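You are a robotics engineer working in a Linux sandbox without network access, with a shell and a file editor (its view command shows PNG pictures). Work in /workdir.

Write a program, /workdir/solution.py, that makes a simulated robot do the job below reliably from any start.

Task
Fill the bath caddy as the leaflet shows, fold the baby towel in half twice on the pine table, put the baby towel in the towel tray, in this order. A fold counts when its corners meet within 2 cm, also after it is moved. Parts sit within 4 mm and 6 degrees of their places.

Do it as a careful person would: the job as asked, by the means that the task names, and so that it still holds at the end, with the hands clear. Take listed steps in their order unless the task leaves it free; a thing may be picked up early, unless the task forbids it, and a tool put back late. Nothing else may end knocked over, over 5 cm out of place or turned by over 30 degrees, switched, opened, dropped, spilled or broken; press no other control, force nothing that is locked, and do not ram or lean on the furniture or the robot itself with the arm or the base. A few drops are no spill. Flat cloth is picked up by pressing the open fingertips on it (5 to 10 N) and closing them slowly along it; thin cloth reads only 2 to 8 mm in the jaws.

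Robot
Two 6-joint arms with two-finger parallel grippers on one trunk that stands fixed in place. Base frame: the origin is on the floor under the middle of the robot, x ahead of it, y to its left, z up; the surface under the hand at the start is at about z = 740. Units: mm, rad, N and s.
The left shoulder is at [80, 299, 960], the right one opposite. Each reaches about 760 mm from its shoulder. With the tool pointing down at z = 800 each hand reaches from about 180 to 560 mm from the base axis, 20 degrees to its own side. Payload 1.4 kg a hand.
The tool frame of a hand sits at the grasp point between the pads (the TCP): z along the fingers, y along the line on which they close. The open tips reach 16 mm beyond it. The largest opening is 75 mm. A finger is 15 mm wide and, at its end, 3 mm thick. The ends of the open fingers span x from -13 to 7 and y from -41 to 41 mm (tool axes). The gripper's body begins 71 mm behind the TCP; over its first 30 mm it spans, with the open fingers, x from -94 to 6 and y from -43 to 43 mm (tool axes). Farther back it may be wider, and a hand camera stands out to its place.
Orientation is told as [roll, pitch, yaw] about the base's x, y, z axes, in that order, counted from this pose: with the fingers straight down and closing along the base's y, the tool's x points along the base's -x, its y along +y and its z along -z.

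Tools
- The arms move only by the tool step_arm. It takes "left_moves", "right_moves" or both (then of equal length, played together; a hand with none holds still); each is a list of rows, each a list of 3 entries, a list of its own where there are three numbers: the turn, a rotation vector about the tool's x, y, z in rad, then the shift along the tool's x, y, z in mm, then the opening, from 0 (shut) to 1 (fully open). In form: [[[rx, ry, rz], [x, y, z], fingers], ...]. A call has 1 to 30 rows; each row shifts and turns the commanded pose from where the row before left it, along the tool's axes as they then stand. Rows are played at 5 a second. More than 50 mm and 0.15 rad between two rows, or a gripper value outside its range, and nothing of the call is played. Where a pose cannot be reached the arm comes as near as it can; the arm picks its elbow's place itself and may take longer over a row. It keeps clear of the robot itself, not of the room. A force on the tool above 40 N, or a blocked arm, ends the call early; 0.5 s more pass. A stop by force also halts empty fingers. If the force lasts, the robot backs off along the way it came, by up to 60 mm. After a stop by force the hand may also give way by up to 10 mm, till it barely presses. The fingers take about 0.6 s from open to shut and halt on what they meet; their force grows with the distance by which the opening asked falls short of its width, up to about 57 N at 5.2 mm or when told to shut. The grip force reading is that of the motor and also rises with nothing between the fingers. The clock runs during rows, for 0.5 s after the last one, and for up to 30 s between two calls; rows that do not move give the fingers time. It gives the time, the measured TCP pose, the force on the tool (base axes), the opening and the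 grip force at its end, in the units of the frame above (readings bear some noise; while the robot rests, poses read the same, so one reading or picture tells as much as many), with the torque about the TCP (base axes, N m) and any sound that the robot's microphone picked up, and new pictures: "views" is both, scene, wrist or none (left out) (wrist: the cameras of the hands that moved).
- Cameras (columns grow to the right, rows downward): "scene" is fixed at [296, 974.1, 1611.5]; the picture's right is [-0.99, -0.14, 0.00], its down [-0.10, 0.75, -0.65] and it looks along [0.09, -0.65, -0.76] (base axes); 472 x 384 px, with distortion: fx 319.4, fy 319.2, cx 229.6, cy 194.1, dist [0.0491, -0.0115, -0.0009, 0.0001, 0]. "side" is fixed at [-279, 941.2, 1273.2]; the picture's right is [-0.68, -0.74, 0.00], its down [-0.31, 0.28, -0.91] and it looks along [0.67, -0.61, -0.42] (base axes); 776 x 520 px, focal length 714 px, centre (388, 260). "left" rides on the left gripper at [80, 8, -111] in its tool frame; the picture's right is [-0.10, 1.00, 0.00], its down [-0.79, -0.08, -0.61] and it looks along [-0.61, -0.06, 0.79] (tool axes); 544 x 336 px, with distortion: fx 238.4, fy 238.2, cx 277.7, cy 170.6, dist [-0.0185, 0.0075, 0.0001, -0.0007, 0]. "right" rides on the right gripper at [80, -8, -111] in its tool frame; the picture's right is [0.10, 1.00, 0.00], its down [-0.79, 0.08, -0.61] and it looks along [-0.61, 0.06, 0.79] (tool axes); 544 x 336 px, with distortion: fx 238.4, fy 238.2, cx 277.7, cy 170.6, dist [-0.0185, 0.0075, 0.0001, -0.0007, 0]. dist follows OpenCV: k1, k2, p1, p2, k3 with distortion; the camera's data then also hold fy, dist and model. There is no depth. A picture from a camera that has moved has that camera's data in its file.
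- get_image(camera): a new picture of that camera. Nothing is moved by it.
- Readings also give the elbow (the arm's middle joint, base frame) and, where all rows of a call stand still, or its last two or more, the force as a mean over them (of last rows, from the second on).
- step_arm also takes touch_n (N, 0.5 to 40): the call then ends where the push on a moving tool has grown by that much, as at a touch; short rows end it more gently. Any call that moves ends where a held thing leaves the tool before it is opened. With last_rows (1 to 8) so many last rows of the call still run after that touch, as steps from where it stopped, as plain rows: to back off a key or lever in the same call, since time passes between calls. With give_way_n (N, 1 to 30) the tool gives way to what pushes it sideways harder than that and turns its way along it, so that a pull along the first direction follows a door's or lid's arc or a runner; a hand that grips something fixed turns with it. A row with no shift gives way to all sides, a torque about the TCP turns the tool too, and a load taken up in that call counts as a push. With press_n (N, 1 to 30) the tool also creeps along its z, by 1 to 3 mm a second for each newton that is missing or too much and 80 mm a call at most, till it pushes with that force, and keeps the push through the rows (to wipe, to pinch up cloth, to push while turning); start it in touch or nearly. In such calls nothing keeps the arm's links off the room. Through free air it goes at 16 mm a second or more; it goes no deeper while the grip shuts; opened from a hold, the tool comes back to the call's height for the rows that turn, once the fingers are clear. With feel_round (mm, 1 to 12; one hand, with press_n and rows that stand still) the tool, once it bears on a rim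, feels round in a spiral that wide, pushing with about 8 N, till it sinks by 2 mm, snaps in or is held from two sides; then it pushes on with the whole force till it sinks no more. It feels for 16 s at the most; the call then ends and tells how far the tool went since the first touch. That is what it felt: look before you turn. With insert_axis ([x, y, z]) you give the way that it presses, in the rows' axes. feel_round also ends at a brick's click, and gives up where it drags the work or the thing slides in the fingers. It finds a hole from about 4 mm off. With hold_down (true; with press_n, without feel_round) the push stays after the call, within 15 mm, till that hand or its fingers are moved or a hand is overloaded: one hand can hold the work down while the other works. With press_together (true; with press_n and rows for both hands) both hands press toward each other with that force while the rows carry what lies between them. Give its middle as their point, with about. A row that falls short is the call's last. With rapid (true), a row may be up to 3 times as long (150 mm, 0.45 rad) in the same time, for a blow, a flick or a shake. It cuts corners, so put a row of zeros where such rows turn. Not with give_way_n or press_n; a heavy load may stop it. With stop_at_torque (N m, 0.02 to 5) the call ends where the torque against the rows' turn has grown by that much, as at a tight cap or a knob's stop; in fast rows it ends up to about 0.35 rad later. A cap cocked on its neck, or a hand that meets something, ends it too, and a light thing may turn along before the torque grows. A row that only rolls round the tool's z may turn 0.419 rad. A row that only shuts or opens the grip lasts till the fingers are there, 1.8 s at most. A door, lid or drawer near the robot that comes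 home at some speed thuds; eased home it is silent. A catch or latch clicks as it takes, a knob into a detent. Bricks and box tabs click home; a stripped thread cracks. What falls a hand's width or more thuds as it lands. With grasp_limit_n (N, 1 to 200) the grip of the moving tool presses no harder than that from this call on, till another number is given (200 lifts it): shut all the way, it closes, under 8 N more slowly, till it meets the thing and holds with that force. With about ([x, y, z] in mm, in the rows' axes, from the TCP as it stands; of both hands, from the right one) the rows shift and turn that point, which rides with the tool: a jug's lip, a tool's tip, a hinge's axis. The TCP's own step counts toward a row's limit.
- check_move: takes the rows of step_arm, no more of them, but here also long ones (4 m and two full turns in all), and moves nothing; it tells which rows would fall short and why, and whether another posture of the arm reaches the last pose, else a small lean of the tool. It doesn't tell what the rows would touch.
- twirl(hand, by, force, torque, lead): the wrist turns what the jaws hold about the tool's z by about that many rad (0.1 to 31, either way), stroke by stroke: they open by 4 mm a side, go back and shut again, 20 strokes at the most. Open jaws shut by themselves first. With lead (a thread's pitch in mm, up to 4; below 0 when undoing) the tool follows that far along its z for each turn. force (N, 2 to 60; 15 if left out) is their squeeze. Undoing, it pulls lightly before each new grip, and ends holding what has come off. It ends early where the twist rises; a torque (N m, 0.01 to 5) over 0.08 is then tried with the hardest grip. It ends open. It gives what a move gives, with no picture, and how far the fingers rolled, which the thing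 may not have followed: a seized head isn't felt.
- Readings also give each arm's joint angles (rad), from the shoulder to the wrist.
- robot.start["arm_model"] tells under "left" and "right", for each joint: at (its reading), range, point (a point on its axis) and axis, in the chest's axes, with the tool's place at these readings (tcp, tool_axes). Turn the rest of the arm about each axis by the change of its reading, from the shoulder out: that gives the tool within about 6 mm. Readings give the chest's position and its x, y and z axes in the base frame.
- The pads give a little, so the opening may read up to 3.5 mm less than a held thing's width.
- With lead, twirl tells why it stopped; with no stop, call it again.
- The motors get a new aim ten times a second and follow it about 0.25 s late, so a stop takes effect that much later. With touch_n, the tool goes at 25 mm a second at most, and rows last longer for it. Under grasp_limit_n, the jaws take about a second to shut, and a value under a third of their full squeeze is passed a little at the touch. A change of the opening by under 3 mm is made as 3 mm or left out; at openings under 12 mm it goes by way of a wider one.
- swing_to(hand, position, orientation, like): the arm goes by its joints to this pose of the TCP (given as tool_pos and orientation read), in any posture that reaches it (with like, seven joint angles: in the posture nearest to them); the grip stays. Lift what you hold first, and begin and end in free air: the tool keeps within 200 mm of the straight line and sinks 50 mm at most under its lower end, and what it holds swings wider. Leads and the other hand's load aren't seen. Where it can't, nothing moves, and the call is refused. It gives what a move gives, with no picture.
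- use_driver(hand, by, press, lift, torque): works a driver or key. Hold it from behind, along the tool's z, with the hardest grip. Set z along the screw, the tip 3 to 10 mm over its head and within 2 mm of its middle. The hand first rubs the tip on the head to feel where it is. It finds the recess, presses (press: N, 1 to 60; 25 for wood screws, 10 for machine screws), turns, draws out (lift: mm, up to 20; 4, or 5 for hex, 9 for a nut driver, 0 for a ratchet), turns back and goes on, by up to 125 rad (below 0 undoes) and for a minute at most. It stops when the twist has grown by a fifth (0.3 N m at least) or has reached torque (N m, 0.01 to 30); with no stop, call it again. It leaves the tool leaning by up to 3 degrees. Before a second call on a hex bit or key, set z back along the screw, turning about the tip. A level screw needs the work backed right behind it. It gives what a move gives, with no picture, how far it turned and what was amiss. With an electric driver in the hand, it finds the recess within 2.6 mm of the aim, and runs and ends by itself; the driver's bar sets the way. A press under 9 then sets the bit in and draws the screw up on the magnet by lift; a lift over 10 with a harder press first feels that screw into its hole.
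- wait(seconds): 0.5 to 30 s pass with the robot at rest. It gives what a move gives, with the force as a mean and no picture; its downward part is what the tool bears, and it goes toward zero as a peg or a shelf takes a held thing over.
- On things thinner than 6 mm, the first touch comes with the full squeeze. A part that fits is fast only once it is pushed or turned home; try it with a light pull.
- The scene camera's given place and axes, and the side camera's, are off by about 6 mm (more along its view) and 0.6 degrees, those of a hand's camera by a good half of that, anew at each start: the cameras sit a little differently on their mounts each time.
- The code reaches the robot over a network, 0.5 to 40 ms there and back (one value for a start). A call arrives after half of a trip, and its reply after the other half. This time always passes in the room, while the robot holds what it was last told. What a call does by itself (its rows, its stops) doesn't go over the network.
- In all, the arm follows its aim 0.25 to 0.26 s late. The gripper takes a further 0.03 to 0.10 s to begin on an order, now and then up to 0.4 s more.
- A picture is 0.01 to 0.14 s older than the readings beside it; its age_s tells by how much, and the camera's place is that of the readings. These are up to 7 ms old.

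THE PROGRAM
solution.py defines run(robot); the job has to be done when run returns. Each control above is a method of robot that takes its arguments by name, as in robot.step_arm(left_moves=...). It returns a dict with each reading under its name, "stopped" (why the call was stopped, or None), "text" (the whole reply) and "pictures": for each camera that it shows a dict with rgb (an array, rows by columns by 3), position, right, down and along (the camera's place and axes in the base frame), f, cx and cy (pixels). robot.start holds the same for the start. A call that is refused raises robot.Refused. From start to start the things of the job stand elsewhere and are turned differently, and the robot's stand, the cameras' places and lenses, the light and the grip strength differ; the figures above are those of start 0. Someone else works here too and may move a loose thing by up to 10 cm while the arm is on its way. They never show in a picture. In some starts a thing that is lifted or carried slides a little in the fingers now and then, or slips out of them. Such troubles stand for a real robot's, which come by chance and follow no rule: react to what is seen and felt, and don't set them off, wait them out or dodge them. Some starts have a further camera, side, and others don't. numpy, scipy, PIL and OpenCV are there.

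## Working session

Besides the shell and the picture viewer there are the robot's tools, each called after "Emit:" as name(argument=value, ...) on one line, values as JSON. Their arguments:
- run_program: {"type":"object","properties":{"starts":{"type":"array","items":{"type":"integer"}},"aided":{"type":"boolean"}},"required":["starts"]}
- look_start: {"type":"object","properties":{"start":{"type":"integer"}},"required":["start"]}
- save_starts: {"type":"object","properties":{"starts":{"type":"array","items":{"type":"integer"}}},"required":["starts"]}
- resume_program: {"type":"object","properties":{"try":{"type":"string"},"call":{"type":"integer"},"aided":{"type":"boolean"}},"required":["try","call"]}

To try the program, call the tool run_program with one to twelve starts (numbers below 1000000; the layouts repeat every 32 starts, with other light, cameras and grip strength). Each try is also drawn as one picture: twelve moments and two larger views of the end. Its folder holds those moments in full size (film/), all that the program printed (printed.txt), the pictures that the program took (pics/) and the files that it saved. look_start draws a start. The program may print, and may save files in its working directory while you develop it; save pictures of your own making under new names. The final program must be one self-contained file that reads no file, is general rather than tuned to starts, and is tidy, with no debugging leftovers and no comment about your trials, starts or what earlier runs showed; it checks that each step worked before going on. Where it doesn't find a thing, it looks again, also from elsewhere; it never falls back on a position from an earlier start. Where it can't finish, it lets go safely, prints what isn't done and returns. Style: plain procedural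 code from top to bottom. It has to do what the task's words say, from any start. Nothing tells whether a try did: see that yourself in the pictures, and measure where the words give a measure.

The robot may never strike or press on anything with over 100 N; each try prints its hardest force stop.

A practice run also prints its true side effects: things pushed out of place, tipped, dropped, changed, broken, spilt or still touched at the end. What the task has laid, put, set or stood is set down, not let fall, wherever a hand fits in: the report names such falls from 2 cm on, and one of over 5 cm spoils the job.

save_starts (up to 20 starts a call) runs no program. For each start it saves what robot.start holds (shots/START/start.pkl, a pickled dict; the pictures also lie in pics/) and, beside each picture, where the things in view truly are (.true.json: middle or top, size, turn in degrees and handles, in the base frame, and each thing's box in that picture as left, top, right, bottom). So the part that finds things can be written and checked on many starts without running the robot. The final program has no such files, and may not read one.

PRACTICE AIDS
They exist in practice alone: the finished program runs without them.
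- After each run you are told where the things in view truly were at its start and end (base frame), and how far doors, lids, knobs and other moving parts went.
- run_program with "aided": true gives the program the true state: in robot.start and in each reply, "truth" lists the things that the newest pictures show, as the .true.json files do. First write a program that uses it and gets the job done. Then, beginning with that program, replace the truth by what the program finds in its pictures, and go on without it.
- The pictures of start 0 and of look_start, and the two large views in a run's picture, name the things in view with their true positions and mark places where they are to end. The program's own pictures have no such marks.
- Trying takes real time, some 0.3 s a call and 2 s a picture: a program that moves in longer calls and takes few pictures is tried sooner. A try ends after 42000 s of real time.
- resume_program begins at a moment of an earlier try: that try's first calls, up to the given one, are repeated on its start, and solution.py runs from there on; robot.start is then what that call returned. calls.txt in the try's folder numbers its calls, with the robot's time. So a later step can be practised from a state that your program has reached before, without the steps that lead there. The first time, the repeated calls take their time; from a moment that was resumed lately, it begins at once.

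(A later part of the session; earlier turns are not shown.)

```bash
cd /workdir && cat src/p4_things.py src/p5_plan.py
```

```text
# ---------------------------------------------------------------- the things
# Each has its frame at the middle of its foot. A grip is the point that is held, how far the
# tips reach past it, the width there, the directions in which the jaws may close and how little
# it is liked. A release is a lift and a tilt off the place that make room for the fingers.

FLOOR = 6.0
YAWS = 24
ANY_WAY, ACROSS_Y, ACROSS_X = range(YAWS), (0, YAWS // 2), (YAWS // 4, 3 * YAWS // 4)


def new_thing(name, place, parts, solids, grips, **traits):
    traits = dict(dict(alike=YAWS, socket=False, rim=34.0, foot=0.0, stand=None, squeeze=35.0, sway=(12, 8, 25), releases=[], fallen=[rot_x(np.pi / 2)]), **traits)
    return Record(name=name, place=np.array([*place, FLOOR]), parts=parts, solids=solids, grips=grips,
                  points=np.vstack([points for points, _ in parts]), pose=None, placed=False, alarms=0, spurned=[], **traits)


def bottle(name, colours, x, r, h):
    body = turned((2.7, 0.955 * r), (h - 40, 0.965 * r), (h - 31, 0.73 * r + 2.7), (h - 23.5, 0.36 * r + 6.4), (h - 18, 9.7))
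    return new_thing(name, (x, 40), [(body, colours), (turned((h - 18, 12), (h - 2, 12), (h, 10)), "white")],
                     [(0, 0, r, r, r, 0, h - 32), (0, 0, *[r / 2 + 6.5] * 3, 0, h - 22), (0, 0, 12, 12, 12, 0, h)],
                     [((0, 0, z), 11, 2 * r, ANY_WAY, 0) for z in range(max(h - 48, 54), 52, -16)] + [((0, 0, h - 9), 8, 24, ANY_WAY, 4)], socket=True)


def divider(name, x):
    return new_thing(name, (x, -29), [(plate(4, 73.2, 44.7) + 0.9 * UP, "teal")], [(0, 0, 2, 37, 0, 0, 46)],
                     [((0, 0, 35), 14, 4, ACROSS_X, 0)], alike=2, socket=True, rim=27.0, foot=6.0, stand=(0, 0, 9, 28, 0, -6, 15),
                     squeeze=45.0, fallen=[rot_y(np.pi / 2)])


def leaflet_parts():
    """The things for the caddy, in the leaflet's order."""
    body = np.maximum(oval((0, 0, 13.7), (25.5, 18.7, 18.4)), [-99, -99, 0])
    return [
        divider("first divider", -55), divider("second divider", 21),
        new_thing("soap", (-93, -29), [(block(52, 36, (0, 12, 1.5), (3, 12, 0.6), (12, 12, 0), (23, 12, 1.9)), "lilac")],
                  [(0, 0, 26, 18, 10, 0, 24)], [((0, 0, 12), 8, 36, ACROSS_Y, 0), ((0, 0, 14), 5, 52, ACROSS_X, 1)],
                  alike=2, squeeze=20.0, releases=[(9, rot_y(-0.12)), (13, rot_y(-0.12)), (18, rot_y(-0.08))]),
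        new_thing("cream jar", (-17, -29), [(turned((34, 22.7), (44, 22.7), (46, 20.5)), "red"), (turned((1.4, 22.1), (34, 22.1)), "white")],
                  [(0, 0, 23, 23, 23, 0, 47)], [((0, 0, 38), 10, 46, ANY_WAY, 0)], fallen=[rot_x(np.pi / 2), rot_x(np.pi)]),
        new_thing("duck", (59, -29), [(body, "yellow"), (oval((11, 0, 37), [12] * 3), "yellow"), (oval((-21.3, 0, 25.6), [5.6] * 3), "yellow"),
                                      (oval((25.3, 0, 34.8), (4.9, 5.8, 2.6)), "orange")],
                  [(0, 0, 26, 19, 19, 0, 27), (11, 0, 12, 12, 12, 0, 49)],
                  [((0, 0, 14), 10, 37, ACROSS_Y, 0), ((11, 0, 37), 6, 24, [k for k in ANY_WAY if k % 12 not in (4, 5, 6, 7, 8)], 12)],
                  alike=1, squeeze=8.0, sway=(16, 16, 150), fallen=[rot_x(1.4), rot_x(-1.4)]),
        bottle("bath foam bottle", "yellow white", -101, 20, 125), bottle("shampoo bottle", "blue", -45, 18.5, 118),
        bottle("body milk bottle", "pink white", 11, 17, 108), bottle("massage oil bottle", "green", 67, 15, 98),
        new_thing("hairbrush", (116, -35), [(oval((8.1, 0, 105), (8.1, 14, 14)), "white"), (oval((0, 0, 105), (6, 16, 16)), "beech"),
                                            (turned((1, 7.2), (79, 7.3), (89, 5.3)), "beech")],
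                  [(0, 0, 7.5, 7.5, 7.5, 0, 88), (4, 0, 11, 15, 6, 88, 120)], [((4, 0, 104), 14, 20, ACROSS_X, 0)],
                  alike=1, socket=True, sway=(50, 25, 25), foot=5.0, stand=(0, 31, 22, 52, 0, -5, 27), fallen=[rot_y(-np.pi / 2), rot_y(np.pi / 2)]),
        new_thing("thermometer", (116, 37), [(turned((9.5, 4.8), (13.5, 6.25), (99, 6.25), (102.5, 5), (104, 3.5)), "orange")], [(0, 0, 6.5, 6.5, 6.5, 0, 104)],
                  [((0, 0, 60), 12, 13, ANY_WAY, 0), ((0, 0, 88), 12, 13, ANY_WAY, 2)], socket=True, foot=5.0, stand=(0, 0, 22, 22, 22, -5, 27))]


CADDY_SOLIDS = [(0, 40, 133, 31, 0, 0, 40), (115, 0, 18, 71, 0, 0, 40), (0, -69, 133, 2, 0, 0, 33), (-131, 0, 2, 71, 0, 0, 33),
                *[(x, y, 7, 3.5, 0, 0, 33) for x in (-55, 21) for y in (-63.5, 5.5)]]
LEAFLET_SLOPE = 0.47
LEAFLET_SOLID = (100, 0, 100, 212, 0, 0, 300)
ROBOT_SOLIDS = [(40, 0, 135, 450, 0, 780, 878), (60, 300, 55, 55, 50, 860, 1000), (60, -300, 55, 55, 50, 860, 1000)]


def is_upright(pose):
    return pose[1][2, 2] > 0.97


def probe_scores(views, probes, spots, turn):
    """How well points of known colours bear out each of some places, for a thing turned so."""
    total, count = np.zeros(len(spots)), np.full(len(spots), 0.4)
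    for view in views:
        for points, colours in probes:
            pixels = project(view, spots[:, None] + points @ turn.T).reshape(len(spots), -1, 2)
            seen = in_sight(view, pixels) / (len(points) * len(probes))
            total += (sample(colour_map(view, colours), pixels) * seen).sum(1)
            count += seen.sum(1)
    return total / count


def grid(centre, half_x, half_y, step):
    return centre + np.array([[x, y, 0] for x in np.arange(-half_x, half_x + 1, step) for y in np.arange(-half_y, half_y + 1, step)])


def colour_spots(views, thing, height, known):
    """Places near which a picture shows a patch of the thing's colour, of about its size, each with that picture."""
    points, colours = thing.parts[0]
    size = np.sort(np.ptp(points, axis=0))[1:].prod()
    spots = []
    for view in views:
        patch = (colour_map(view, colours.split()[0]) > 0.5) & ~view.hidden
        _, _, stats, middles = cv2.connectedComponentsWithStats(cv2.morphologyEx(np.uint8(patch), cv2.MORPH_OPEN, np.ones((2, 2))))
        for area, spot in zip(stats[1:, 4], on_level(view, middles, TABLE + height)[1:]):
            share = area * (np.linalg.norm(spot - view.p) / view.focal[0]) ** 2 / size
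            if area > 14 and 0.06 < share < 5 and 130 < spot[0] < 860 and -150 < spot[1] < 1000:
                spots.append((min(share, 1) - screened(view.p, 3 * spot[None] - 2 * view.p, known)[0], spot, view))
    chosen = []
    for _, spot, view in sorted(spots, key=lambda item: -item[0]):
        if all(np.linalg.norm(spot - other) > 25 or view is not seen_in for other, seen_in in chosen):
            chosen.append((spot, view))
    return chosen[:18]


def colour_probes(thing):
    """Points spread through each part of a thing, with its colours."""
    random = np.random.default_rng(0)
    return [(random.dirichlet(np.full(len(points), 1.0 / len(points)), 30) @ points, colours) for points, colours in thing.parts]


def fit_resting(views, thing, pose, spread, screens, doubt=1):
    """Fit a resting thing in each picture; doubt is how far the cameras' heights and tilts may be off, in their usual errors.
    Gives the best picture's pose and share, the most points in sight, and how much all the pictures together speak for it."""
    tilt, rise = (5 * doubt, 1.5 * doubt) if is_upright(pose) else (120, 4)
    fits = [fit_outline([view], thing.parts, pose, freedom(pose, [spread, spread, rise], [tilt, tilt, 150]), screens, (12, 8, 5, 3, 2, 2))
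            for view in views if in_sight(view, project(view, placed(thing.points, pose))).any()]
    pose, share, _ = max(fits, key=lambda fit: (fit[1] - 0.3) * min(fit[2], 70), default=(pose, 0, 0))
    return Record(pose=pose, share=share, count=max((fit[2] for fit in fits), default=0),
                  support=sum((fit[1] - 0.3) * min(fit[2], 70) for fit in fits))


def search_thing(views, thing, tip, others, hints):
    """The best fit of a thing anywhere on the table, standing (tip is no turn) or tipped over, or None."""
    standing = tip[2, 2] > 0.9
    lift = thing.foot if standing else -(thing.points @ tip[2]).min()
    middle, solids = thing.parts[0][0].mean(0), gather(others)
    probes = colour_probes(thing)
    yaws = np.linspace(0, 2 * np.pi / (thing.alike if standing else 1), 1 if standing and thing.alike == YAWS else YAWS, endpoint=False)

    def is_free(pose):
        return clearance(np.array([[*placed(middle, pose), 0]]), solids) > 2

    guesses = []
    for spot, view in colour_spots(views, thing, lift + middle @ tip[2], solids) + [(spot, None) for spot in hints]:
        options = []
        for turn in (rot_z(yaw) @ tip for yaw in yaws):
            spots = grid(np.r_[(spot - turn @ middle)[:2], TABLE + lift], *[21 if len(yaws) > 1 else 48] * 2, 3)
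            scores = probe_scores(views, probes, spots, turn) + (probe_scores([view], probes, spots, turn) if view else 0.5)
            options.append((scores.max(), (spots[scores.argmax()], turn)))
        guesses += sorted((option for option in options if is_free(option[1])), key=lambda item: -item[0])[:3]
    fits = [fit_resting(views, thing, pose, 10, gather(others + [(pose, [thing.stand])]) if standing and thing.stand else solids)
            for score, pose in sorted(guesses, key=lambda item: -item[0])[:14] if score > 0.6]
    return max((fit for fit in fits if is_free(fit.pose) and fit.share > 0.45 and fit.support > 6), key=lambda fit: fit.support, default=None)


def find_leaflet(views):
    """The pose of the leaflet's foot: white above it, wood before and beside it."""
    margin = [[LEAFLET_SLOPE * z, y, z] for z in (7, 14) for y in range(-200, 201, 25)] + [[LEAFLET_SLOPE * z, y, z] for z in (40, 80, 120) for y in (-203, 203)]
    wood = [[-9, y, 0] for y in range(-200, 201, 25)] + [[x, y, 0] for x in (0, 5, 10, 15) for y in (-222, 222)]
    probes = [(np.array(margin, float), "white"), (np.array(wood, float), "pine")]
    spots = grid(np.array([700, 400, TABLE]), 200, 300, 10)
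    scores = [(probe_scores(views, probes, spots, rot_z(yaw)), yaw) for yaw in np.radians(np.arange(-36, 37, 3))]
    best, yaw = max(scores, key=lambda item: item[0].max())
    return (spots[best.argmax()], rot_z(yaw)), best.max()


# ------------------------------------------------------------------ planning

LEANS = np.arange(-1.3, 1.31, 0.1)
APPROACH = 70.0
GRIP_GAP, RELEASE_GAP = 7.0, 2.0
PALM = np.array([[x, y, -70, 17] for x in (-79, -56, -32, -9) for y in (-28, 0, 28)] + [[-44, 0, z, 33] for z in (-100, -130, -166)]
                + [[x, 8, -125, 16] for x in (5, 30, 55)] + [[88, 8, -118, 23]], float)


def finger_spheres(opening):
    """Spheres (x, y, z, radius) that fill the two fingers."""
    spheres = []
    for z in (14.5, 10, 5, 0, -6, -13, -21, -30, -40, -52):
        radius = np.interp(z, [-47, -27, -7, 3, 16], [23, 15, 9, 6, 3]) / 2
        back = np.interp(z, [-48, -42, -33, -7, 16], [-93, -63, -45, -23, -5])
        spheres += [[x, side * (opening / 2 + radius), z, radius] for side in (1, -1)
                    for x in np.linspace(back + radius, 7 - radius, int((7 - back) / max(2 * radius, 7)) + 2)]
    return np.array(spheres)


def hand_spheres(opening):
    return np.vstack([finger_spheres(opening), PALM])


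def arm_spheres(arm, q, spheres):
    """The tool's spheres and those of the wrist and forearm, in the room."""
    p, R, points, axes = chain(arm, q + arm.offsets)
    links = [[*points[4] - 63 * axes[4], 42], [*points[3], 48], [*0.7 * points[3] + 0.3 * points[2], 45]]
    return np.vstack([np.c_[spheres[:, :3] @ R.T + p, spheres[:, 3]], links])


def bodies(world, but=()):
    """The pose and solids of all that is known to stand about."""
    found = [((np.zeros(3), np.eye(3)), ROBOT_SOLIDS), (world.caddy, CADDY_SOLIDS), *world.stands.values()]
    if world.leaflet is not None:
        found.append(((world.leaflet[0], world.leaflet[1] @ rot_y(np.arctan(LEAFLET_SLOPE))), [LEAFLET_SOLID]))
    return found + [(thing.pose, thing.solids) for thing in world.things
                    if thing.pose is not None and all(thing is not other for other in but)]


def obstacles(world, but=()):
    return gather(bodies(world, but))


def lowest(spheres):
    return (spheres[:, 2] - spheres[:, 3]).min()


def grasps_of(thing):
    """Every way to hold a thing, with the tool's pose in the thing's frame; those that leave its foot out of sight
    are disliked, and so are those like one that has failed."""
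    own = gather([((np.zeros(3), np.eye(3)), thing.solids)])
    grasps = []
    for number, (point, bite, width, ways, dislike) in enumerate(thing.grips):
        for way in ways:
            for step, lean in enumerate(LEANS):
                R = tool_axes(2 * np.pi * way / YAWS, lean)
                p = point - R[:, 2] * (16 - bite)
                if clearance(np.c_[PALM[:, :3] @ R.T + p, PALM[:, 3]], own) > 1:
                    across, _, along = (placed(thing.points, invert((p, R))) - [80, 8, -111]).T
                    unseen = np.clip(((across / along).max() + 0.12) / 0.03, 0, 3) ** 2
                    tried = sum(number == key[0] and abs(wrap(way - key[1], YAWS)) < 3 and abs(step - key[2]) < 3 for key in thing.spurned)
                    grasps.append(Record(key=(number, way, step), tool=(p, R), point=np.array(point, float), width=width,
                                         dislike=dislike + unseen + 4 * tried))
    return grasps


def grasp_cost(arm, solids, pose, grasp, spheres, lift):
    """How awkward it is to come to a thing at this pose with open jaws, and to lift it; inf if it can't be done."""
    p, R = compose(pose, grasp.tool)
    if R[2, 2] > -0.2 or abs(R[2, 1]) > 0.3:
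        return np.inf
    postures = []
    for offset in (0 * UP, lift * UP, -APPROACH * R[:, 2], lift / 2 * UP, -APPROACH / 2 * R[:, 2]):
        postures.append(motors_for(arm, p + offset, R))
        if slack(postures[-1]) < 0.035:
            return np.inf
    spheres = np.vstack([arm_spheres(arm, q, spheres) for q in postures])
    free, room = clearance(spheres, solids), min(map(slack, postures))
    if free < 0 or lowest(spheres) < TABLE + 0.5:
        return np.inf
    return ((max(10 - free, 0) / 3) ** 2 + (max(0.15 - room, 0) / 0.07) ** 2 + (max(1.15 - min(q[2] for q in postures), 0) / 0.25) ** 2
            + 3 * (1 + R[2, 2]) * (3 if R[2, 0] > 0 else 1) + (postures[0][5] / 2) ** 2)


def grasp_costs(arm, solids, pose, grasps, gap, lift):
    hands = {width: hand_spheres(min(width + 2 * gap, 75)) for width in {grasp.width for grasp in grasps}}
    return np.array([grasp_cost(arm, solids, pose, grasp, hands[grasp.width], lift) for grasp in grasps])


def ways_to_put(arm, solids, thing, grasps, pose, lift):
    """For each grasp, the cost of setting the thing at a pose or at the best one that is alike, and that pose."""
    costs = dict(zip((grasp.key for grasp in grasps), grasp_costs(arm, solids, pose, grasps, RELEASE_GAP, lift)))
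    best = [min((costs.get((number, (way + turn) % YAWS, step), np.inf), turn) for turn in range(0, YAWS, YAWS // thing.alike))
            for number, way, step in (grasp.key for grasp in grasps)]
    return np.array([cost for cost, _ in best]), [(pose[0], pose[1] @ rot_z(2 * np.pi * turn / YAWS)) for _, turn in best]


def place_of(caddy, thing):
    return compose(caddy, (thing.place, np.eye(3)))


def cheapest(picks, puts, grasps, final):
    costs, poses = puts
    k = (picks + costs).argmin()
    return Record(cost=picks[k] + costs[k], grasp=grasps[k], goal=poses[k], final=final)


def free_spot(solids, avoid=()):
    """An empty spot of the table within easy reach, away from the points to avoid."""
    def worth(spot):
        gap = min([clearance(np.array([[*spot + 20 * UP, 0]]), solids), *(np.linalg.norm(spot - point) - 130 for point in avoid)])
        return min(gap, 90) - 0.1 * np.linalg.norm(spot[:2] - [350, 350])
    return max(grid(np.array([430, 500, TABLE]), 90, 240, 15), key=worth)


def halts(world, thing, solids):
    """Standing poses at which a thing may be gripped anew: turned where it stands or at its place, or at a free spot."""
    turns = [rot_z(turn) for turn in np.radians([-120, -90, -60, -30, 30, 60, 90, 120])]
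    if thing.foot:
        p, R = place_of(world.caddy, thing)
        return [(p, turn @ R) for turn in turns if thing.alike == 1]
    spot = free_spot(solids)
    return ([(thing.pose[0], turn @ rot_z(yaw_of(thing.pose[1]))) for turn in turns if is_upright(thing.pose) and thing.alike < YAWS]
            + [(spot, rot_z(yaw)) for yaw in np.arange(0, 2 * np.pi / thing.alike - 0.01, np.pi / 6)])


def plan_transfer(arm, world, thing, gone=()):
    """The grasp for a thing and the pose to bring it to: its place or, where no grasp does for both, a halt on the way."""
    solids, grasps = obstacles(world, [thing, *gone]), grasps_of(thing)
    dislikes = np.array([grasp.dislike for grasp in grasps])
    picks = grasp_costs(arm, solids, thing.pose, grasps, GRIP_GAP, 45) + dislikes
    steep = (np.abs(LEANS[[grasp.key[2] for grasp in grasps]]) - 0.4).clip(0) * 15 * len(thing.spurned) * thing.socket
    puts = []
    for lift, tilt in [(0, np.eye(3)), *thing.releases]:
        costs, poses = ways_to_put(arm, solids, thing, grasps, compose(place_of(world.caddy, thing), (lift * UP, tilt)), 50 - lift)
        puts.append((costs + lift / 3 + steep, poses))
    plans = [cheapest(picks, put, grasps, True) for put in puts]
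    last = np.min([costs for costs, _ in puts], 0) + dislikes
    if min(plan.cost for plan in plans) > 10 + picks.min() + last.min():
        for halt in halts(world, thing, solids):
            costs, poses = ways_to_put(arm, solids, thing, grasps, halt, 50 if thing.foot else 30)
            if halt[0] is thing.pose[0]:
                costs, poses = grasp_costs(arm, solids, halt, grasps, GRIP_GAP, 5), [halt] * len(grasps)
            plans.append(cheapest(picks, (costs, poses), grasps, bool(thing.foot)))
            if np.isfinite(plans[-1].cost):
                plans[-1].cost += 8 + (grasp_costs(arm, solids, halt, grasps, GRIP_GAP, 45) + last).min()
    return min(plans, key=lambda plan: plan.cost)


def plan_aside(arm, world, thing, avoid):
    solids, grasps = obstacles(world, [thing]), grasps_of(thing)
    picks = grasp_costs(arm, solids, thing.pose, grasps, GRIP_GAP, 45) + [grasp.dislike for grasp in grasps]
    spot = free_spot(solids, avoid)
    return min((cheapest(picks, ways_to_put(arm, solids, thing, grasps, (spot, rot_z(yaw)), 30), grasps, False)
                for yaw in np.arange(0, 2 * np.pi / thing.alike - 0.01, np.pi / 4)), key=lambda plan: plan.cost)


def next_move(arm, world, thing):
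    """The thing to move and its plan: this one, or first another that stands in the hand's way."""
    plan = plan_transfer(arm, world, thing)
    ends = [thing.pose[0], place_of(world.caddy, thing)[0]]
    ends += [end - 120 * rot_z(heading(arm, end))[:, 0] for end in ends]
    loose = [other for other in world.things if other is not thing and other.pose is not None and not other.placed and not other.foot]
    loose.sort(key=lambda other: min(np.linalg.norm(other.pose[0] - end) for end in ends))
    for count in range(1, len(loose) + 1 if plan.cost > 20 else 0):
        if plan_transfer(arm, world, thing, loose[:count]).cost < min(plan.cost - 12, 30):
            aside = plan_aside(arm, world, loose[count - 1], ends)
            if np.isfinite(aside.cost):
                return loose[count - 1], aside
    if not np.isfinite(plan.cost):
        raise Trouble("no way to grip the " + thing.name + " was found")
    return thing, plan


def raised(arm, q, spheres, height):
    """A posture above the given one in which the spheres are over a height, leaning as far as that takes."""
    p, R = forward(arm, q + arm.offsets)
    turn = rot_z(heading(arm, p))
    for lean in sorted(np.arange(-0.7, 0.91, 0.05), key=abs):
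        leaned = turn @ rot_y(-lean) @ turn.T @ R
        rise = max(height - p[2] - ((spheres[:, :3] @ leaned[2]) - spheres[:, 3]).min(), 0)
        above = motors_for(arm, p + rise * UP, leaned)
        if slack(above) > 0.02:
            return above
    return q


def route(arm, solids, spheres, goal, least):
    """Postures to a goal on the lowest way over a least height that keeps the spheres clear."""
    def gap(q):
        body = arm_spheres(arm, q, spheres)
        return min(clearance(body, solids), lowest(body) - TABLE)

    wanted, ways = min(22, gap(arm.q) - 2, gap(goal) - 2), []
    for height in np.arange(least, TABLE + 231, 20):
        stops = [arm.q, raised(arm, arm.q, spheres, height), raised(arm, goal, spheres, height), goal]
        legs = [joint_line(a, b, 0.06) for a, b in zip(stops, stops[1:])]
        ways.append((min(min(map(gap, legs[0] + legs[2])) - wanted, min(map(gap, legs[1])) - 22), legs))
        if ways[-1][0] >= 0:
            break
    return max(ways, key=lambda way: way[0])[1]
```

```bash
cd /workdir && cat src/p6_caddy.py
```

```text
# --------------------------------------------------------- filling the caddy

OVER_ALL = TABLE + 145
SURVEY = [((260, 330, 990), 0, -0.1), ((270, 620, 990), 0.5, 0.1), ((430, 600, 1000), 0.4, 0.4), ((430, 330, 1000), 0, 0.15)]
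FURTHER = [((400, 120, 990), -0.2, 0.2), ((230, 170, 1000), -0.3, -0.05), ((330, 480, 990), 1.3, 0.1), ((370, 740, 990), 0.9, 0.65),
           ((540, 450, 990), 0.2, 0.45), ((450, 380, 960), -1.0, 0.1)]


def carried_spheres(arm, thing=None, held=None):
    spheres = hand_spheres(max(arm.grip * 75, arm.width))
    if thing:
        points = placed(thing.points[::len(thing.points) // 70 + 1], held)
        spheres = np.vstack([spheres, np.c_[points, np.ones(len(points))]])
    return spheres


def travel(arm, world, pose, thing=None, held=None):
    """Go over to above a tool pose. Gives the postures that lead down to it."""
    goal = motors_for(arm, *pose)
    if slack(goal) < 0:
        raise Trouble("a pose is out of reach")
    up, over, down = route(arm, obstacles(world, [thing]), carried_spheres(arm, thing, held), goal, TABLE + 60 if thing else OVER_ALL)
    follow((arm, up + over), rest=2, learn=0.15)
    return down


def in_caddy(world, point):
    return np.abs(placed(point, invert(world.caddy))[:2] / [133, 71]).max() < 1


def levelled(pose):
    return pose[0], rot_z(yaw_of(pose[1]))


def note_pose(world, thing, pose):
    thing.pose = pose
    if thing.stand and is_upright(pose) and not in_caddy(world, pose[0]):
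        world.stands[thing.name] = (levelled(pose), [thing.stand])


def refit(views, world, thing):
    """Fit a resting thing anew, from where it was and from where its colours are. Gives the share of its
    outline that the pictures bear out; inf if too little of it is in sight."""
    p, R = thing.pose
    if is_upright(thing.pose):
        p, R = levelled((np.r_[p[:2], TABLE + (FLOOR if in_caddy(world, p) else thing.foot)], R))
    screens = obstacles(world, [thing])
    fit = fit_resting(views, thing, (p, R), 10, screens, 2)
    spots = np.r_[fit.pose[0][:2], p[2]] + grid(np.zeros(3), 27, 27, 3) @ rot_z(yaw_of(fit.pose[1])).T
    scores = probe_scores(views, colour_probes(thing), spots, fit.pose[1])
    if scores.max() > scores[len(scores) // 2] + 0.04:
        other = fit_resting(views, thing, (spots[scores.argmax()], R), 10, screens, 2)
        fit = other if other.share > fit.share + 0.05 and other.support > fit.support + 3 else fit
    if fit.count >= 25 and fit.share > 0.45 and np.linalg.norm(fit.pose[0] - p) < 42:
        note_pose(world, thing, fit.pose)
    return fit.share if fit.count >= 45 or fit.share > 0.45 else np.inf


def see_caddy(view, world, caddy, spread, screens):
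    """The caddy's pose as this picture shows it, from a guess; the world's caddy follows it."""
    for doubt in (spread, 8):
        fit, share, count, _ = fit_caddy(view, caddy, [doubt, doubt, doubt / 2 + 1, 8, 8, 4 * doubt], (2 * doubt + 3, 6, 4, 2, 2), screens)
        if share > 0.55 and count > 30:
            move_caddy(world, fit)
            return fit
    if share < 0.35 and in_sight(view, project(view, placed(CADDY_EDGES[0], caddy))).sum() > 170:
        raise Trouble("the caddy is not where it was")
    return caddy


def move_caddy(world, pose):
    level = np.r_[pose[0][:2], TABLE], rot_z(yaw_of(pose[1]))
    for thing in world.things:
        if thing.placed:
            thing.pose = compose(level, compose(invert(world.caddy), thing.pose))
    world.caddy = level


def contents(world, held=(), moved=(np.zeros(3), np.eye(3))):
    """The solids of the things, with those in the caddy moved by a pose."""
    found = [*held] + [(compose(moved, thing.pose) if thing.placed else thing.pose, thing.solids) for thing in world.things if thing.pose is not None]
    return gather(found) if found else None


def locate_caddy(views, world):
    """Find the caddy anew if it has been moved."""
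    def best_fit(poses):
        screens = [contents(world, [], compose(pose, invert(world.caddy))) for pose in poses]
        return max((fit_caddy(view, pose, [8, 8, 4, 8, 8, 50], (16, 10, 6, 4, 2, 2), screen) for view in views for pose, screen in zip(poses, screens)),
                   key=lambda fit: fit[1] * fit[2])

    fit = best_fit([world.caddy])
    if fit[1] < 0.55 or fit[2] < 70:
        top = [[x, y, 40] for x in range(-128, 129, 16) for y in (13, 67)] + [[x, y, 40] for x in (103, 129) for y in range(-66, 10, 12)]
        wood = [[x, y, 0] for x in range(-128, 129, 16) for y in (-85, 85)] + [[x, y, 0] for x in (-147, 147) for y in range(-64, 65, 16)]
        probes, spots = [(np.array(top, float), "white"), (np.array(wood, float), "pine")], grid(world.caddy[0], 132, 132, 6)
        scores = [(probe_scores(views, probes, spots, turn), turn) for turn in (world.caddy[1] @ rot_z(yaw) for yaw in np.radians(np.arange(-45, 46, 3)))]
        fit = best_fit([(spots[score.argmax()], turn) for score, turn in sorted(scores, key=lambda item: -item[0].max())[:5]])
    if fit[1] > 0.55 and fit[2] > 70:
        move_caddy(world, fit[0])


def locate(views, world, tipped):
    """Find in the pictures whichever things are not where they were known to be."""
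    locate_caddy(views, world)
    for thing in world.things:
        if thing.pose is not None and not thing.placed and refit(views, world, thing) < 0.3:
            thing.pose = None
    for thing in sorted((thing for thing in world.things if thing.pose is None), key=lambda thing: (thing.foot, -thing.solids[0][6])):
        beside = [p + 55 * rot_z(turn)[:, 0] for (p, _), _ in world.stands.values() for turn in np.arange(8) * np.pi / 4]
        fits = [search_thing(views, thing, np.eye(3), bodies(world), beside if thing.stand else [])]
        fits += [search_thing(views, thing, tip, bodies(world), []) for tip in thing.fallen if tipped]
        if any(fits):
            note_pose(world, thing, max(filter(None, fits), key=lambda fit: fit.support).pose)


def survey(arm, world):
    """Look over the table, and from further places while a thing is missing."""
    views, world.doubted = [], False
    for places in (SURVEY, FURTHER):
        for point, yaw, lean in places:
            follow((arm, travel(arm, world, (np.array(point, float), tool_axes(yaw, lean)))), rest=2, learn=0.15)
            views.append(look(arm))
        if world.leaflet is None:
            world.leaflet = find_leaflet(views)[0]
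        locate(views, world, places is FURTHER)
        if all(thing.pose is not None for thing in world.things):
            return


def as_planned(arm, world, thing, planned):
    """Look, and tell whether the thing and its neighbours are where the plan took them to be."""
    view = look(arm)
    for other in world.things:
        near = other.pose is not None and not other.placed and other.alarms < 2 and np.linalg.norm(other.pose[0] - planned[0]) < 220
        if (near or other is thing) and refit([view], world, other) < (0.25 if other is thing else 0.1):
            other.pose, other.alarms, world.doubted = None, other.alarms + 1, True
            return False
    return np.linalg.norm(thing.pose[0] - planned[0]) < 28


def back_out(arm, distance=APPROACH):
    p, R = tool_pose(arm)
    follow((arm, line(arm, (p, R), (p - distance * R[:, 2], R), 18)), learn=0.15)


def holds(arm, grasp):
    return max(grasp.width - 7, 0.4) < arm.width < grasp.width + 5


def pick_up(arm, world, thing, grasp):
    """Grip a thing. Gives its pose in the tool's frame, or None if things were not as planned."""
    planned = thing.pose
    arm.grip = min(grasp.width + 2 * GRIP_GAP, 75) / 75
    p, R = compose(planned, grasp.tool)
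    down = travel(arm, world, (p - APPROACH * R[:, 2], R))
    if len(down) > 1 and not as_planned(arm, world, thing, planned):
        return None
    follow((arm, down), rest=2)
    for back in (30, 0):
        if not as_planned(arm, world, thing, planned):
            back_out(arm, APPROACH - 30 if back == 0 else 1)
            return None
        p, R = compose(thing.pose, grasp.tool)
        move(arm, p - back * R[:, 2], R, -14 * R[:, 2], within=3.0 if back else 1.8, step=15)
    set_fingers(arm, 0, grasp_limit_n=thing.squeeze)
    if not holds(arm, grasp):
        set_fingers(arm, min(grasp.width + 2 * GRIP_GAP, 75))
        back_out(arm)
        return None
    return see_gripped(look(arm), world, thing, grasp)


def hand_freedom(view, pose, grasp, shifts, turns):
    """How a held thing's pose may be wrong: across the jaws, between them and away from the camera,
    and turned about the gripped point sideways, about the closing line and about the upright."""
    point, closing = placed(grasp.point, pose), view.tool[1][:, 1]
    return np.hstack([freedom(pose, shifts, [], (point, axes_about(closing, pose[0] - view.p))),
                      freedom(pose, [], turns, (point, axes_about(closing, UP)))])


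def see_gripped(view, world, thing, grasp):
    """The pose in the tool's frame of a thing that the jaws have just shut on."""
    closing = view.tool[1][:, 1]
    pose = thing.pose[0] - closing * ((placed(grasp.point, thing.pose) - view.tool[0]) @ closing), thing.pose[1]
    ways = hand_freedom(view, pose, grasp, [1.5, 0.8, 0.5], thing.sway)
    fit, share, _ = fit_outline([view], thing.parts, pose, ways, obstacles(world, [thing]), (8, 5, 3, 2, 2), sheen=0.5)
    return compose(invert(view.tool), fit if share > 0.4 else pose)


def axes_about(y, z):
    """Axes with this y, and their z as near as can be to the given one."""
    x = unit(np.cross(y, z))
    return np.column_stack([x, y, np.cross(x, y)])


def see_in_hand(view, world, thing, grasp, gripped):
    """The held thing's pose in the tool's frame, from a picture, and whether it has slid since it was gripped.
    Its distance from the camera shows least well, and is changed only by a slide."""
    pose, closing, screens = compose(view.tool, gripped), view.tool[1][:, 1], obstacles(world, [thing])
    ways = hand_freedom(view, pose, grasp, [1.0, 0.8, 1.0], np.multiply(thing.sway, (1, 1.5, 0.4)))
    firm = slid = fit_outline([view], thing.parts, pose, ways, screens, (5, 3, 2, 2), sheen=0.5)
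    if firm[1] < 0.75:
        ways = freedom(pose, [1.0, 0.8, 6], np.maximum(thing.sway, (0, 70, 0)), (placed(grasp.point, pose), axes_about(closing, UP)))
        slid = fit_outline([view], thing.parts, pose, ways, screens, (20, 14, 8, 5, 3, 2, 2), sheen=0.5)
    if slid[1] > max(firm[1] + 0.12, 0.45):
        return compose(invert(view.tool), slid[0]), True
    return compose(invert(view.tool), firm[0]) if firm[1] > 0.35 else gripped, False


def likeliest_error(ray, misses, rim):
    """The error of a held thing's measured foot that is most worth allowing for, when the foot met the rim
    at these measured offsets from its place. It is largest along the camera's ray."""
    draws = np.random.default_rng(0).standard_t(4, (1200, 4))
    errors = 0.8 * draws[:, :3] + 2.5 * draws[:, 3:] * ray
    weights = np.ones(len(errors))
    for offset in misses:
        weights *= 1 - 0.85 * ramp(-np.linalg.norm((offset + errors)[:, :2], axis=1), -1.6, 1.8)
    if misses:
        weights *= 0.02 + np.exp(-((np.median(misses, 0)[2] + errors[:, 2] - rim + 0.7) / 3) ** 2)
    near = np.exp(-((errors[:, None, :2] - errors[:, :2]) ** 2).sum(2) / 3) * weights
    best = near.sum(1).argmax()
    return np.r_[errors[best, :2], np.average(errors[:, 2], weights=near[best])] if misses else np.zeros(3)


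def let_go(arm, world, thing, grasp):
    """Open as far as the neighbours allow, and back out."""
    solids = obstacles(world, [thing])
    gap = next((gap for gap in (8, 6, 4, 3) if clearance(arm_spheres(arm, arm.q, hand_spheres(grasp.width + 2 * gap)), solids) > 2), RELEASE_GAP)
    set_fingers(arm, min(grasp.width + 2 * gap, 75), rows=2)
    back_out(arm)


def put_down(arm, world, thing, plan, hold):
    """Carry the held thing to the plan's goal and set it down there. Where it meets a rim it is lifted,
    and tried where the touches so far leave the most hope."""
    inside, caddy, error, misses = compose(invert(world.caddy), plan.goal), world.caddy, np.zeros(3), []
    tight = thing.socket and (plan.final or thing.stand is not None)
    rim = thing.rim if plan.final else thing.stand[6] if tight else 0
    hover = max(rim, 34) + 5 if tight else 50 + FLOOR - inside[0][2] if plan.final else 10

    def tool_at(height):
        p, R = compose(caddy, inside) if plan.final else plan.goal
        return compose((p + height * UP - error, R), invert(hold.seen))

    def measure(spread):
        nonlocal caddy
        view = look(arm)
        if not holds(arm, plan.grasp):
            raise Trouble("it slipped out of the fingers")
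        hold.seen, slid = see_in_hand(view, world, thing, plan.grasp, hold.gripped)
        if slid:
            hold.gripped = hold.seen
            misses.clear()
        if plan.final:
            caddy = see_caddy(view, world, caddy, spread, contents(world, [(compose(view.tool, hold.seen), thing.solids)]))
        return unit(compose(view.tool, hold.seen)[0] - view.p)

    measure(3)
    down = travel(arm, world, tool_at(56), thing, hold.seen)
    if len(down) > 1:
        measure(5)
    follow((arm, down), rest=2)
    for attempt in range(14 if tight else 6):
        error = likeliest_error(measure(4 if attempt == 0 else 2), misses, rim)
        for again in range(3):
            move(arm, *tool_at(hover), 12 * UP, within=1.0 if tight else 1.6, step=15, about=hold.seen[0])
            if tight and attempt == again == 0:
                measure(2)
            if np.linalg.norm(miss(arm, *tool_at(hover), hold.seen[0])[:2]) < (1.1 if tight else 2):
                break
        offset = hover * UP + sink(arm, *tool_at(hover), hold.seen[0], hover + (1 if thing.socket else 3))
        if tight and 8 <= offset[2] < rim - 5:
            offset += sink(arm, *tool_pose(arm), hold.seen[0], offset[2] - 2)
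        if offset[2] < 8 and (tight or not plan.final or np.linalg.norm(offset[:2]) < 2.3):
            thing.pose = compose(tool_pose(arm), hold.seen)
            return let_go(arm, world, thing, plan.grasp)
        if offset[2] >= rim - 5:
            misses.append(offset - error)
        follow((arm, line(arm, tool_pose(arm), tool_at(hover + 6), 9, hold.seen[0])), learn=0)
    raise Trouble("it did not go into its place")


def look_at_caddy(arm, world, postures):
    """Pictures from some postures (None: from here), with their poses set right by what they show of the caddy."""
    views, fits = [], []
    for q in postures:
        if q is not None:
            follow((arm, travel(arm, world, forward(arm, q + arm.offsets))), rest=2)
        views.append(look(arm))
        fits.append(see_caddy(views[-1], world, world.caddy, 4, contents(world)))
    for view, fit in zip(views, fits):
        view.p, view.R = compose(compose(world.caddy, invert(fit)), (view.p, view.R))
    return views


def sits_right(views, world, thing):
    """Measure a thing at its place in the caddy, and tell whether it sits right; None if too little of it is in sight."""
    place = place_of(world.caddy, thing)
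    start = place[0], rot_z(yaw_of(thing.pose[1]))
    middle = (thing.points.max(0) + thing.points.min(0)) / 2 * UP
    tilt = 60 if thing.socket and len(views) > 1 else 25
    ways = freedom(start, [3, 3, 1.2] if thing.socket else [5, 5, 1.2], [tilt, tilt, 100], (place[0] + 20 * UP, np.eye(3)))
    pose, share, count = fit_outline(views, thing.parts, start, ways, obstacles(world, [thing]))
    if count < 25:
        return None
    thing.pose = pose if share > 0.33 else None
    off = np.linalg.norm((placed(middle, pose) - place[0])[:2])
    turn = abs(wrap(yaw_of(pose[1]) - yaw_of(place[1]), 2 * np.pi / thing.alike)) if thing.alike < YAWS else 0
    wobbles = thing.name == "thermometer" and len(views) > 1 and pose[1][2, 2] < np.cos(0.07)
    return share > 0.33 and (off < 2.9 or thing.socket) and turn < 0.08 and not wobbles


def lift(arm, height):
    p, R = tool_pose(arm)
    follow((arm, line(arm, (p, R), (p + height * UP, R), 12)))


def turn_in_place(arm, world, thing, plan, held):
    """Give the held thing the plan's direction, a little lifted, and set it down where it stood."""
    rise, start = 18 if thing.socket else 5, tool_pose(arm)
    p, R = compose((placed(held[0], start), plan.goal[1]), invert(held))
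    stops = [start, (start[0] + rise * UP, start[1]), (p + rise * UP, R), (p, R)]
    follow((arm, [q for a, b in zip(stops, stops[1:]) for q in line(arm, a, b, 15, held[0])]), learn=0)
    thing.pose = compose(tool_pose(arm), held)
    let_go(arm, world, thing, plan.grasp)


def transfer(arm, world, thing, plan):
    """Carry out one plan; a thing that can't be set down there is put back. Tells whether it could be gripped."""
    near = np.linalg.norm((plan.goal[0] - thing.pose[0])[:2]) < (5 if thing.socket else 15) and is_upright(thing.pose)
    held = pick_up(arm, world, thing, plan.grasp)
    if held is None:
        return False
    if near and (not plan.final or thing.name == "hairbrush"):
        turn_in_place(arm, world, thing, plan, held)
        return True
    hold, back = Record(gripped=held, seen=held), Record(grasp=plan.grasp, goal=levelled(compose(tool_pose(arm), held)), final=False)
    was_upright, thing.pose, thing.placed = is_upright(thing.pose), None, False
    try:
        lift(arm, 45)
        put_down(arm, world, thing, plan, hold)
    except Trouble:
        if holds(arm, plan.grasp) and arm.grip == 0 and was_upright:
            put_down(arm, world, thing, back, hold)
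        raise
    return True


def recover(arm, world):
    """Lower whatever is still held till it rests, let go and get clear."""
    p, R = tool_pose(arm)
    try:
        if arm.grip == 0 and arm.width > 0.4:
            sink(arm, p, R, np.zeros(3), min(p[2] - TABLE - 15, 90))
    except Trouble as trouble:
        print("While letting go: %s" % trouble)
    try:
        set_fingers(arm, min(arm.width + 6, 75), rows=2)
        back_out(arm, 40)
    except Trouble as trouble:
        print("While getting clear: %s" % trouble)
    world.doubted = True


def fill_in(arm, world, thing):
    """Bring one thing to its place in the caddy."""
    for attempt in range(8):
        if thing.pose is None or world.doubted:
            survey(arm, world)
        if thing.pose is None:
            raise Trouble("the " + thing.name + " was not found")
        moved, plan = next_move(arm, world, thing)
        try:
            if transfer(arm, world, moved, plan) and plan.final:
                thing.placed = sits_right(look_at_caddy(arm, world, [None]), world, thing) in (True, None)
        except Trouble as trouble:
            print("While moving the %s: %s" % (moved.name, trouble))
            moved.spurned.append(plan.grasp.key)
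            recover(arm, world)
        if thing.placed:
            return
    raise Trouble("the " + thing.name + " is not in its place")


def fill_caddy(arm, world):
    """Put all things into the caddy, look it over, and set right what doesn't sit right."""
    for attempt in range(4):
        for thing in world.things:
            if not thing.placed:
                fill_in(arm, world, thing)
        views = look_at_caddy(arm, world, calibration_postures(arm, world.caddy, 4))
        for thing in world.things:
            thing.placed = sits_right(views, world, thing) in (True, None)
        if all(thing.placed for thing in world.things):
            return
    raise Trouble("not all things sit right in the caddy")
```

```bash
cd /workdir && cat dev/common.py dev/spy.py dev/tail_x.py dev/build.sh; cat tmp/z7.py tmp/st.py tmp/seg.sh
```

```text
import pickle,time,sys,json
sys.path.insert(0,'/workdir/tmp')
np.set_printoptions(precision=1,suppress=True,linewidth=220)
_f=open('log.txt','w')
def P(*a): print(*a,file=_f,flush=True)
def TR(robot,cam='scene'):
    r=robot.get_image(camera=cam);return {t['name']:t for t in r['truth']}
def save_state(robot,L,Rt,extra=None):
    pickle.dump(([{k:v for k,v in vars(a).items() if k!='robot'} for a in(L,Rt)],extra),open('state.pkl','wb'))
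def load_state(robot,path):
    d,extra=pickle.load(open(path,'rb'));return Record(robot=robot,**d[0]),Record(robot=robot,**d[1]),extra
def setup(robot):
    L,Rt=new_arm(robot,'left'),new_arm(robot,'right')
    swing(Rt,motors_for(Rt,[300,-330,1000],tool_axes(0,.1)))
    cad=find_caddy(L);cad=calibrate(L,cad,[100,100,300],8)
    swing(L,motors_for(L,[200,600,1000],tool_axes(1.1,0)))
    c2=calibrate(Rt,cad,[.5,.5,2],7)
    swing(Rt,motors_for(Rt,[300,-330,1000],tool_axes(0,.1)))
    return L,Rt,cad
def corners(robot,cam='side'):
    t=TR(robot,cam)['baby towel'];return np.array(t['own_corners'],float)
def jac(arm):
    p,R,points,axes=chain(arm,arm.q);return np.vstack([np.cross(axes,p-points).T,axes.T])
class Cap(BaseException): pass
class Counted:
    cap=1e9
    def __init__(s,r,n=0): s.r=r;s.n=n;s.start=r.start;s.Refused=r.Refused;s.arms=None;s.extra=None
    def __getattr__(s,k):
        f=getattr(s.r,k)
        def g(**kw):
            if s.n>s.cap: raise Cap()
            s.n+=1;s.last=f(**kw);return s.last
        return g
def mark(robot):
    pickle.dump(([{k:v for k,v in vars(a).items() if k!='robot'} for a in robot.arms],robot.extra),open('state%d.pkl'%robot.n,'wb'));return robot.n
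def resume(robot,run,n):
    import os
    robot=Counted(robot,n);f='/workdir/runs/%s/state%d.pkl'%(run,n)
    L,Rt,robot.extra=load_state(robot,f if os.path.exists(f) else '/workdir/runs/%s/state.pkl'%run);robot.arms=[L,Rt];return robot,L,Rt

# ---- dev logging by wrapping
import functools,traceback
NAMES={'first divider':'caddy divider','second divider':'caddy divider','soap':'baby soap','duck':'little duck','thermometer':'bath thermometer','hairbrush':'baby hairbrush'}
G=Record(robot=None,truth=[],world=None,pic=0)
def true_of(thing,near=None):
    c=[t for t in G.truth if t['name']==NAMES.get(thing.name,thing.name)]
    if not c: return None
    return min(c,key=lambda t:np.linalg.norm(np.array(t['centre'])-near)) if near is not None else c[0]
def centre_of(thing):
    pts=np.vstack([p for p,_ in thing.parts]);c=pts.max(0)/2+(0.5 if 'jar' in thing.name else -.5 if 'brush' in thing.name else .2 if 'divider' in thing.name else 0)
    return c*[0,0,1]+([3,0,0] if 'brush' in thing.name else 0)
def err(thing,pose):
    if pose is None: return 'None'
    c=placed(centre_of(thing),pose);t=true_of(thing,c)
    if t is None: return 'notruth'
    e=c-t['centre'];s='e%.0f,%.0f,%.0f'%tuple(e)
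    if thing.alike<3: s+=' y%.0f'%np.degrees(wrap(yaw_of(pose[1])-np.radians(t['yaw']),2*np.pi/thing.alike))
    return s+' t%.0f/%s'%(np.degrees(np.arccos(min(pose[1][2,2],1))),t.get('tilt'))
def in_caddy_true(thing):
    c=[t for t in G.truth if t['name']=='bath caddy']
    if not c: return 'nocaddy'
    c=c[0];cp=(np.array([*c['centre'][:2],740.]),rot_z(np.radians(c['yaw'])));pl=place_of(cp,thing);w=placed(centre_of(thing),pl);t=true_of(thing,w)
    if t is None: return 'unseen'
    return 'TRUE off %s yaw %.0f tilt %s'%((t['centre']-w)@cp[1],np.degrees(wrap(np.radians(t['yaw']-c['yaw']),2*np.pi/thing.alike)) if thing.alike<3 else 0,t.get('tilt'))
def spy(name,after=None,before=None):
    f=globals()[name]
    @functools.wraps(f)
    def g(*a,**k):
        if before: before(*a,**k)
        r=f(*a,**k)
        if after: after(r,*a,**k)
        return r
    globals()[name]=g
LASTFIT=[]
def _look(r,arm):
    G.truth=G.robot.last.get('truth',[]);G.view=r;r.n=G.robot.n
    if KEEP: pickle.dump((pack(r),G.truth),open('v%d.pkl'%r.n,'wb'))
KEEP=True
def pack(v):
    d={k:x for k,x in vars(v).items() if k in('rgb','hidden','p','R','focal','centre','dist','tool','angles')};d['rgb']=cv2.imencode('.png',v.rgb)[1];d['hidden']=cv2.imencode('.png',v.hidden.astype(np.uint8))[1];return d
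spy('look',_look)
spy('fit_outline',lambda r,*a,**k:LASTFIT.append('s%.2f n%d'%r[1:]))
spy('fit_caddy',lambda r,*a,**k:LASTFIT.append('cs%.2f n%d'%r[1:3]))
V=1
def _refit(r,views,world,thing,*a):
    if thing is G.thing or r<.3: P('  refit',G.robot.n,thing.name,'%.2f'%r,LASTFIT[-1],err(thing,thing.pose))
G.thing=None
spy('refit',_refit)
spy('see_in_hand',lambda r,view,world,thing,grasp,held:P('  SLID' if r[1] else '  hand',G.robot.n,LASTFIT[-2:],err(thing,compose(view.tool,r[0])),'d',r[0][0]-held[0],rot_vector(r[0][1]@held[1].T)*1e3,'w',G.robot.arms[0].width),lambda *a:LASTFIT.clear())
spy('likeliest_error',lambda r,ray,misses,rim:P('  AIM',r,len(misses)) if misses else None)
def _sb(arm,p,R,about,depth): G.m0=miss(arm,p,R,about)
spy('sink',lambda r,arm,p,R,about,depth:P('  SINK',G.robot.n,'h %.1f'%(depth-1+r[2]),'miss',G.m0,'at',r[:2],'end',-miss(arm,p,R,about)[:2]),_sb)
spy('see_caddy',lambda r,view,world,caddy,*a:P('  caddy',LASTFIT[-1],(r[0]-caddy[0],rot_vector(r[1]@caddy[1].T)*1e3)))
spy('move',lambda r,arm,p,R,back=None,**k:P('  move',G.robot.n,r) if back is not None and np.linalg.norm(r)>2 else None)
def _nm(r,arm,world,thing):
    m,pl=r;G.thing=m;P('PLAN',G.robot.n,m.name,'final' if pl.final else pl.goal[0],'c%.0f'%pl.cost,pl.grasp.key[:2],'l%.1f'%LEANS[pl.grasp.key[2]],m.pose[0])
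spy('next_move',_nm)
spy('pick_up',lambda r,arm,world,thing,grasp:P(' picked',G.robot.n,r is not None,'w',arm.width,LASTFIT[-1:],None if r is None else (placed(thing.pose[0],invert(tool_pose(arm)))-r[0])))
spy('let_go',None,lambda arm,world,thing,grasp:P(' letgo',G.robot.n,'z %.1f'%(thing.pose[0][2]-744),G.robot.last.get(arm.hand+'_force')))
spy('sits_right',lambda r,views,world,thing:P(' SITS' if len(views)==1 else ' FINAL',G.robot.n,thing.name,r,LASTFIT[-1],None if thing.pose is None else (placed(centre_of(thing),compose(invert(world.caddy),thing.pose))-thing.place-centre_of(thing),round(np.degrees(wrap(yaw_of(thing.pose[1])-yaw_of(world.caddy[1])))),'t%.0f'%np.degrees(np.arccos(min(thing.pose[1][2,2],1)))),in_caddy_true(thing)))
def _survey(r,arm,world):
    G.truth=G.robot.get_image(camera='scene').get('truth',[])
    P('survey',G.robot.n,[(t.name[:5],err(t,t.pose)) for t in world.things if not t.placed],world.leaflet[0])
spy('survey',_survey)
spy('fill_in',None,lambda arm,world,thing:P('==',thing.name,'mark',mark(G.robot)))
def started(robot):
    import os,glob
    G.robot=robot
def auto_resume(robot):
    """find the state file of the resumed moment from RESUME table"""
    import glob,os
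    p=np.array(robot.start['left_tool_pos']);best=None
    for run,n in RESUME:
        r,L,Rt=resume(robot,run,n);d=np.linalg.norm(forward(L,L.q)[0]-L.shift-p)
        if best is None or d<best[0]: best=(d,r,L,Rt,run,n)
    P('resumed',best[0],best[4:]);G.robot=best[1]
    for a in best[2:4]: a.robot=best[1]
    return best[1:4]
_follow=follow
def follow(*tracks,**k):
    r=_follow(*tracks,**k);arm,ps=tracks[0]
    if arm.hand=='left' and G.thing is not None:
        e=forward(arm,ps[-1]+arm.offsets)[0]-tool_pose(arm)[0]
        if k.get('settle'): print(json.dumps([G.robot.n,list(ps[-1]),list(ps[-5]),list(arm.q),list(arm.command),list(gear_angles(arm)),list(e)]),file=_g,flush=True)
    return r
_g=open('land.txt','w')

spy('recover',None,lambda arm,world:P('RECOVER',G.robot.n,G.thing.name,str(sys.exc_info()[1])[:90],tool_pose(arm)[0],[(t['centre'],t.get('tilt'),t.get('yaw')) for t in G.robot.get_image(camera='scene').get('truth',[]) if t['name']==NAMES.get(G.thing.name,G.thing.name)]))

spy('regain_command',None,lambda arm,reply:P('REGAIN',G.robot.n,arm.hand,reply['stopped'],(arm.command-arm.q)*1e3))
def run(robot):
    robot=Counted(robot);G.robot=robot;L,Rt,cad=setup(robot);robot.arms=[L,Rt];robot.cap=1050
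    world=robot.extra=Record(caddy=cad,things=leaflet_parts(),leaflet=None,stands={},doubted=True)
    try:
        for t in world.things:
            try: fill_in(L,world,t)
            except Exception: P(traceback.format_exc()[-400:])
        if all(t.placed for t in world.things):
            try: fill_caddy(L,world)
            except Exception: P(traceback.format_exc()[-400:])
    except Cap: P('Error: CAP')
    robot.cap=1e9
    G.truth=robot.get_image(camera='scene').get('truth',[])
    for t in world.things: P('END',t.name,t.placed,in_caddy_true(t))
    swing(L,motors_for(L,[300,330,1000],tool_axes(0,.1)));P('mark',mark(robot))
#!/bin/bash
# build.sh [tail files...] : concatenates src parts and dev tails into solution.py
cd /workdir; cat src/p*.py "$@" > solution.py; python3 -c "import ast;ast.parse(open('/workdir/solution.py').read())"; cat src/p*.py > dev/lib.py
from data import *
import time
KEYS=['divider0','divider1','soap','jar','duck','yellow','blue','pink','green','thermometer','brush']
def mkworld(s):
    P=poses(s);th=leaflet_parts()
    for t,k in zip(th,KEYS): t.pose=P[k] if t.alike<3 else (P[k][0],np.eye(3))
    st=start(s);V=[balance(view_of(st['pictures']['scene']))];lf=find_leaflet(V)[0]
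    return Record(caddy=P['caddy'],things=th,leaflet=lf,stands={t.name:(t.pose,[t.stand]) for t in th if t.stand}),P
arm=Record(side=1,hand='left',shift=np.zeros(3),offsets=np.zeros(6))
if __name__=='__main__':
  for s in map(int,sys.argv[1:]):
    w,P=mkworld(s);o=[];t0=time.time()
    for t in w.things:
        for n in range(5):
            try: m,pl=next_move(arm,w,t)
            except Trouble: o.append(t.name[:5]+' NONE');break
            g=pl.grasp
            if not pl.final or pl.cost>8 or g.key[0] and 'duck' not in t.name: o.append('%s%s %.0f g%d l%.1f%s'%(m.name[:5],'' if pl.final else '>%d,%d'%tuple(pl.goal[0][:2]),pl.cost,g.key[0],LEANS[g.key[2]],' +%.0f'%(pl.goal[0][2]-744) if pl.final and pl.goal[0][2]>745 else ''))
            m.pose=pl.goal
            if pl.final:break
        t.pose=place_of(w.caddy,t);t.placed=True
    if o: print(s,'%.0fs'%(time.time()-t0),'|'.join(o),flush=True)
import sys,glob,re
for d in sorted(glob.glob('/workdir/runs/%s*'%sys.argv[1])):
    out=[];n=0
    for l in open(d+'/log.txt'):
        if l.startswith('PLAN'):
            w=l.split();name=(w[3] if w[2]=='bath' else w[2])[:4];out.append(' %s@%s%s'%(name,w[1],'' if 'final' in l else '>')+' '+re.search(r' c(\d+)',l).group(0).strip()+re.search(r' l-?[\d.]+',l).group(0).strip()+':');n=0
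        elif l.startswith('  SINK'): out.append('.')
        elif l.startswith('  SLID'): out.append('S')
        elif l.startswith(' picked') and 'False' in l: out.append('M')
        elif l.startswith(' SITS') and 'False' in l: out.append('X')
        elif l.startswith(' FINAL') and 'False' in l: out.append(' FX'+l.split()[2])
        elif l.startswith('RECOVER'): out.append('R')
        elif l.startswith('REGAIN'): out.append('G')
        elif 'Trouble:' in l or 'Error' in l: out.append(' !'+l.split(':',1)[1].strip()[:30])
    print(d[-7:],re.sub(r'\.{5,}',lambda m:'(%d)'%len(m.group(0)),''.join(out)))
#!/bin/bash
# seg.sh RUN FROM TO [grep -v pattern] [width]: log lines between call numbers
awk -v a=$2 -v b=$3 '{n=$2+0; if($1=="refit"||$1=="PLAN"||$1=="picked"||$1=="hand"||$1=="SLID"||$1=="SINK"||$1=="letgo"||$1=="SITS"||$1=="FINAL"||$1=="move"||$1=="REGAIN"||$1=="RECOVER"||$1=="survey") cur=n; if(cur>=a&&cur<=b) print}' /workdir/runs/$1/log.txt | sed 's/array//g; s/  */ /g; s/\[ /[/g; s/ \]/]/g' | grep -v "${4:-^ caddy}" | cut -c1-${5:-150}
```

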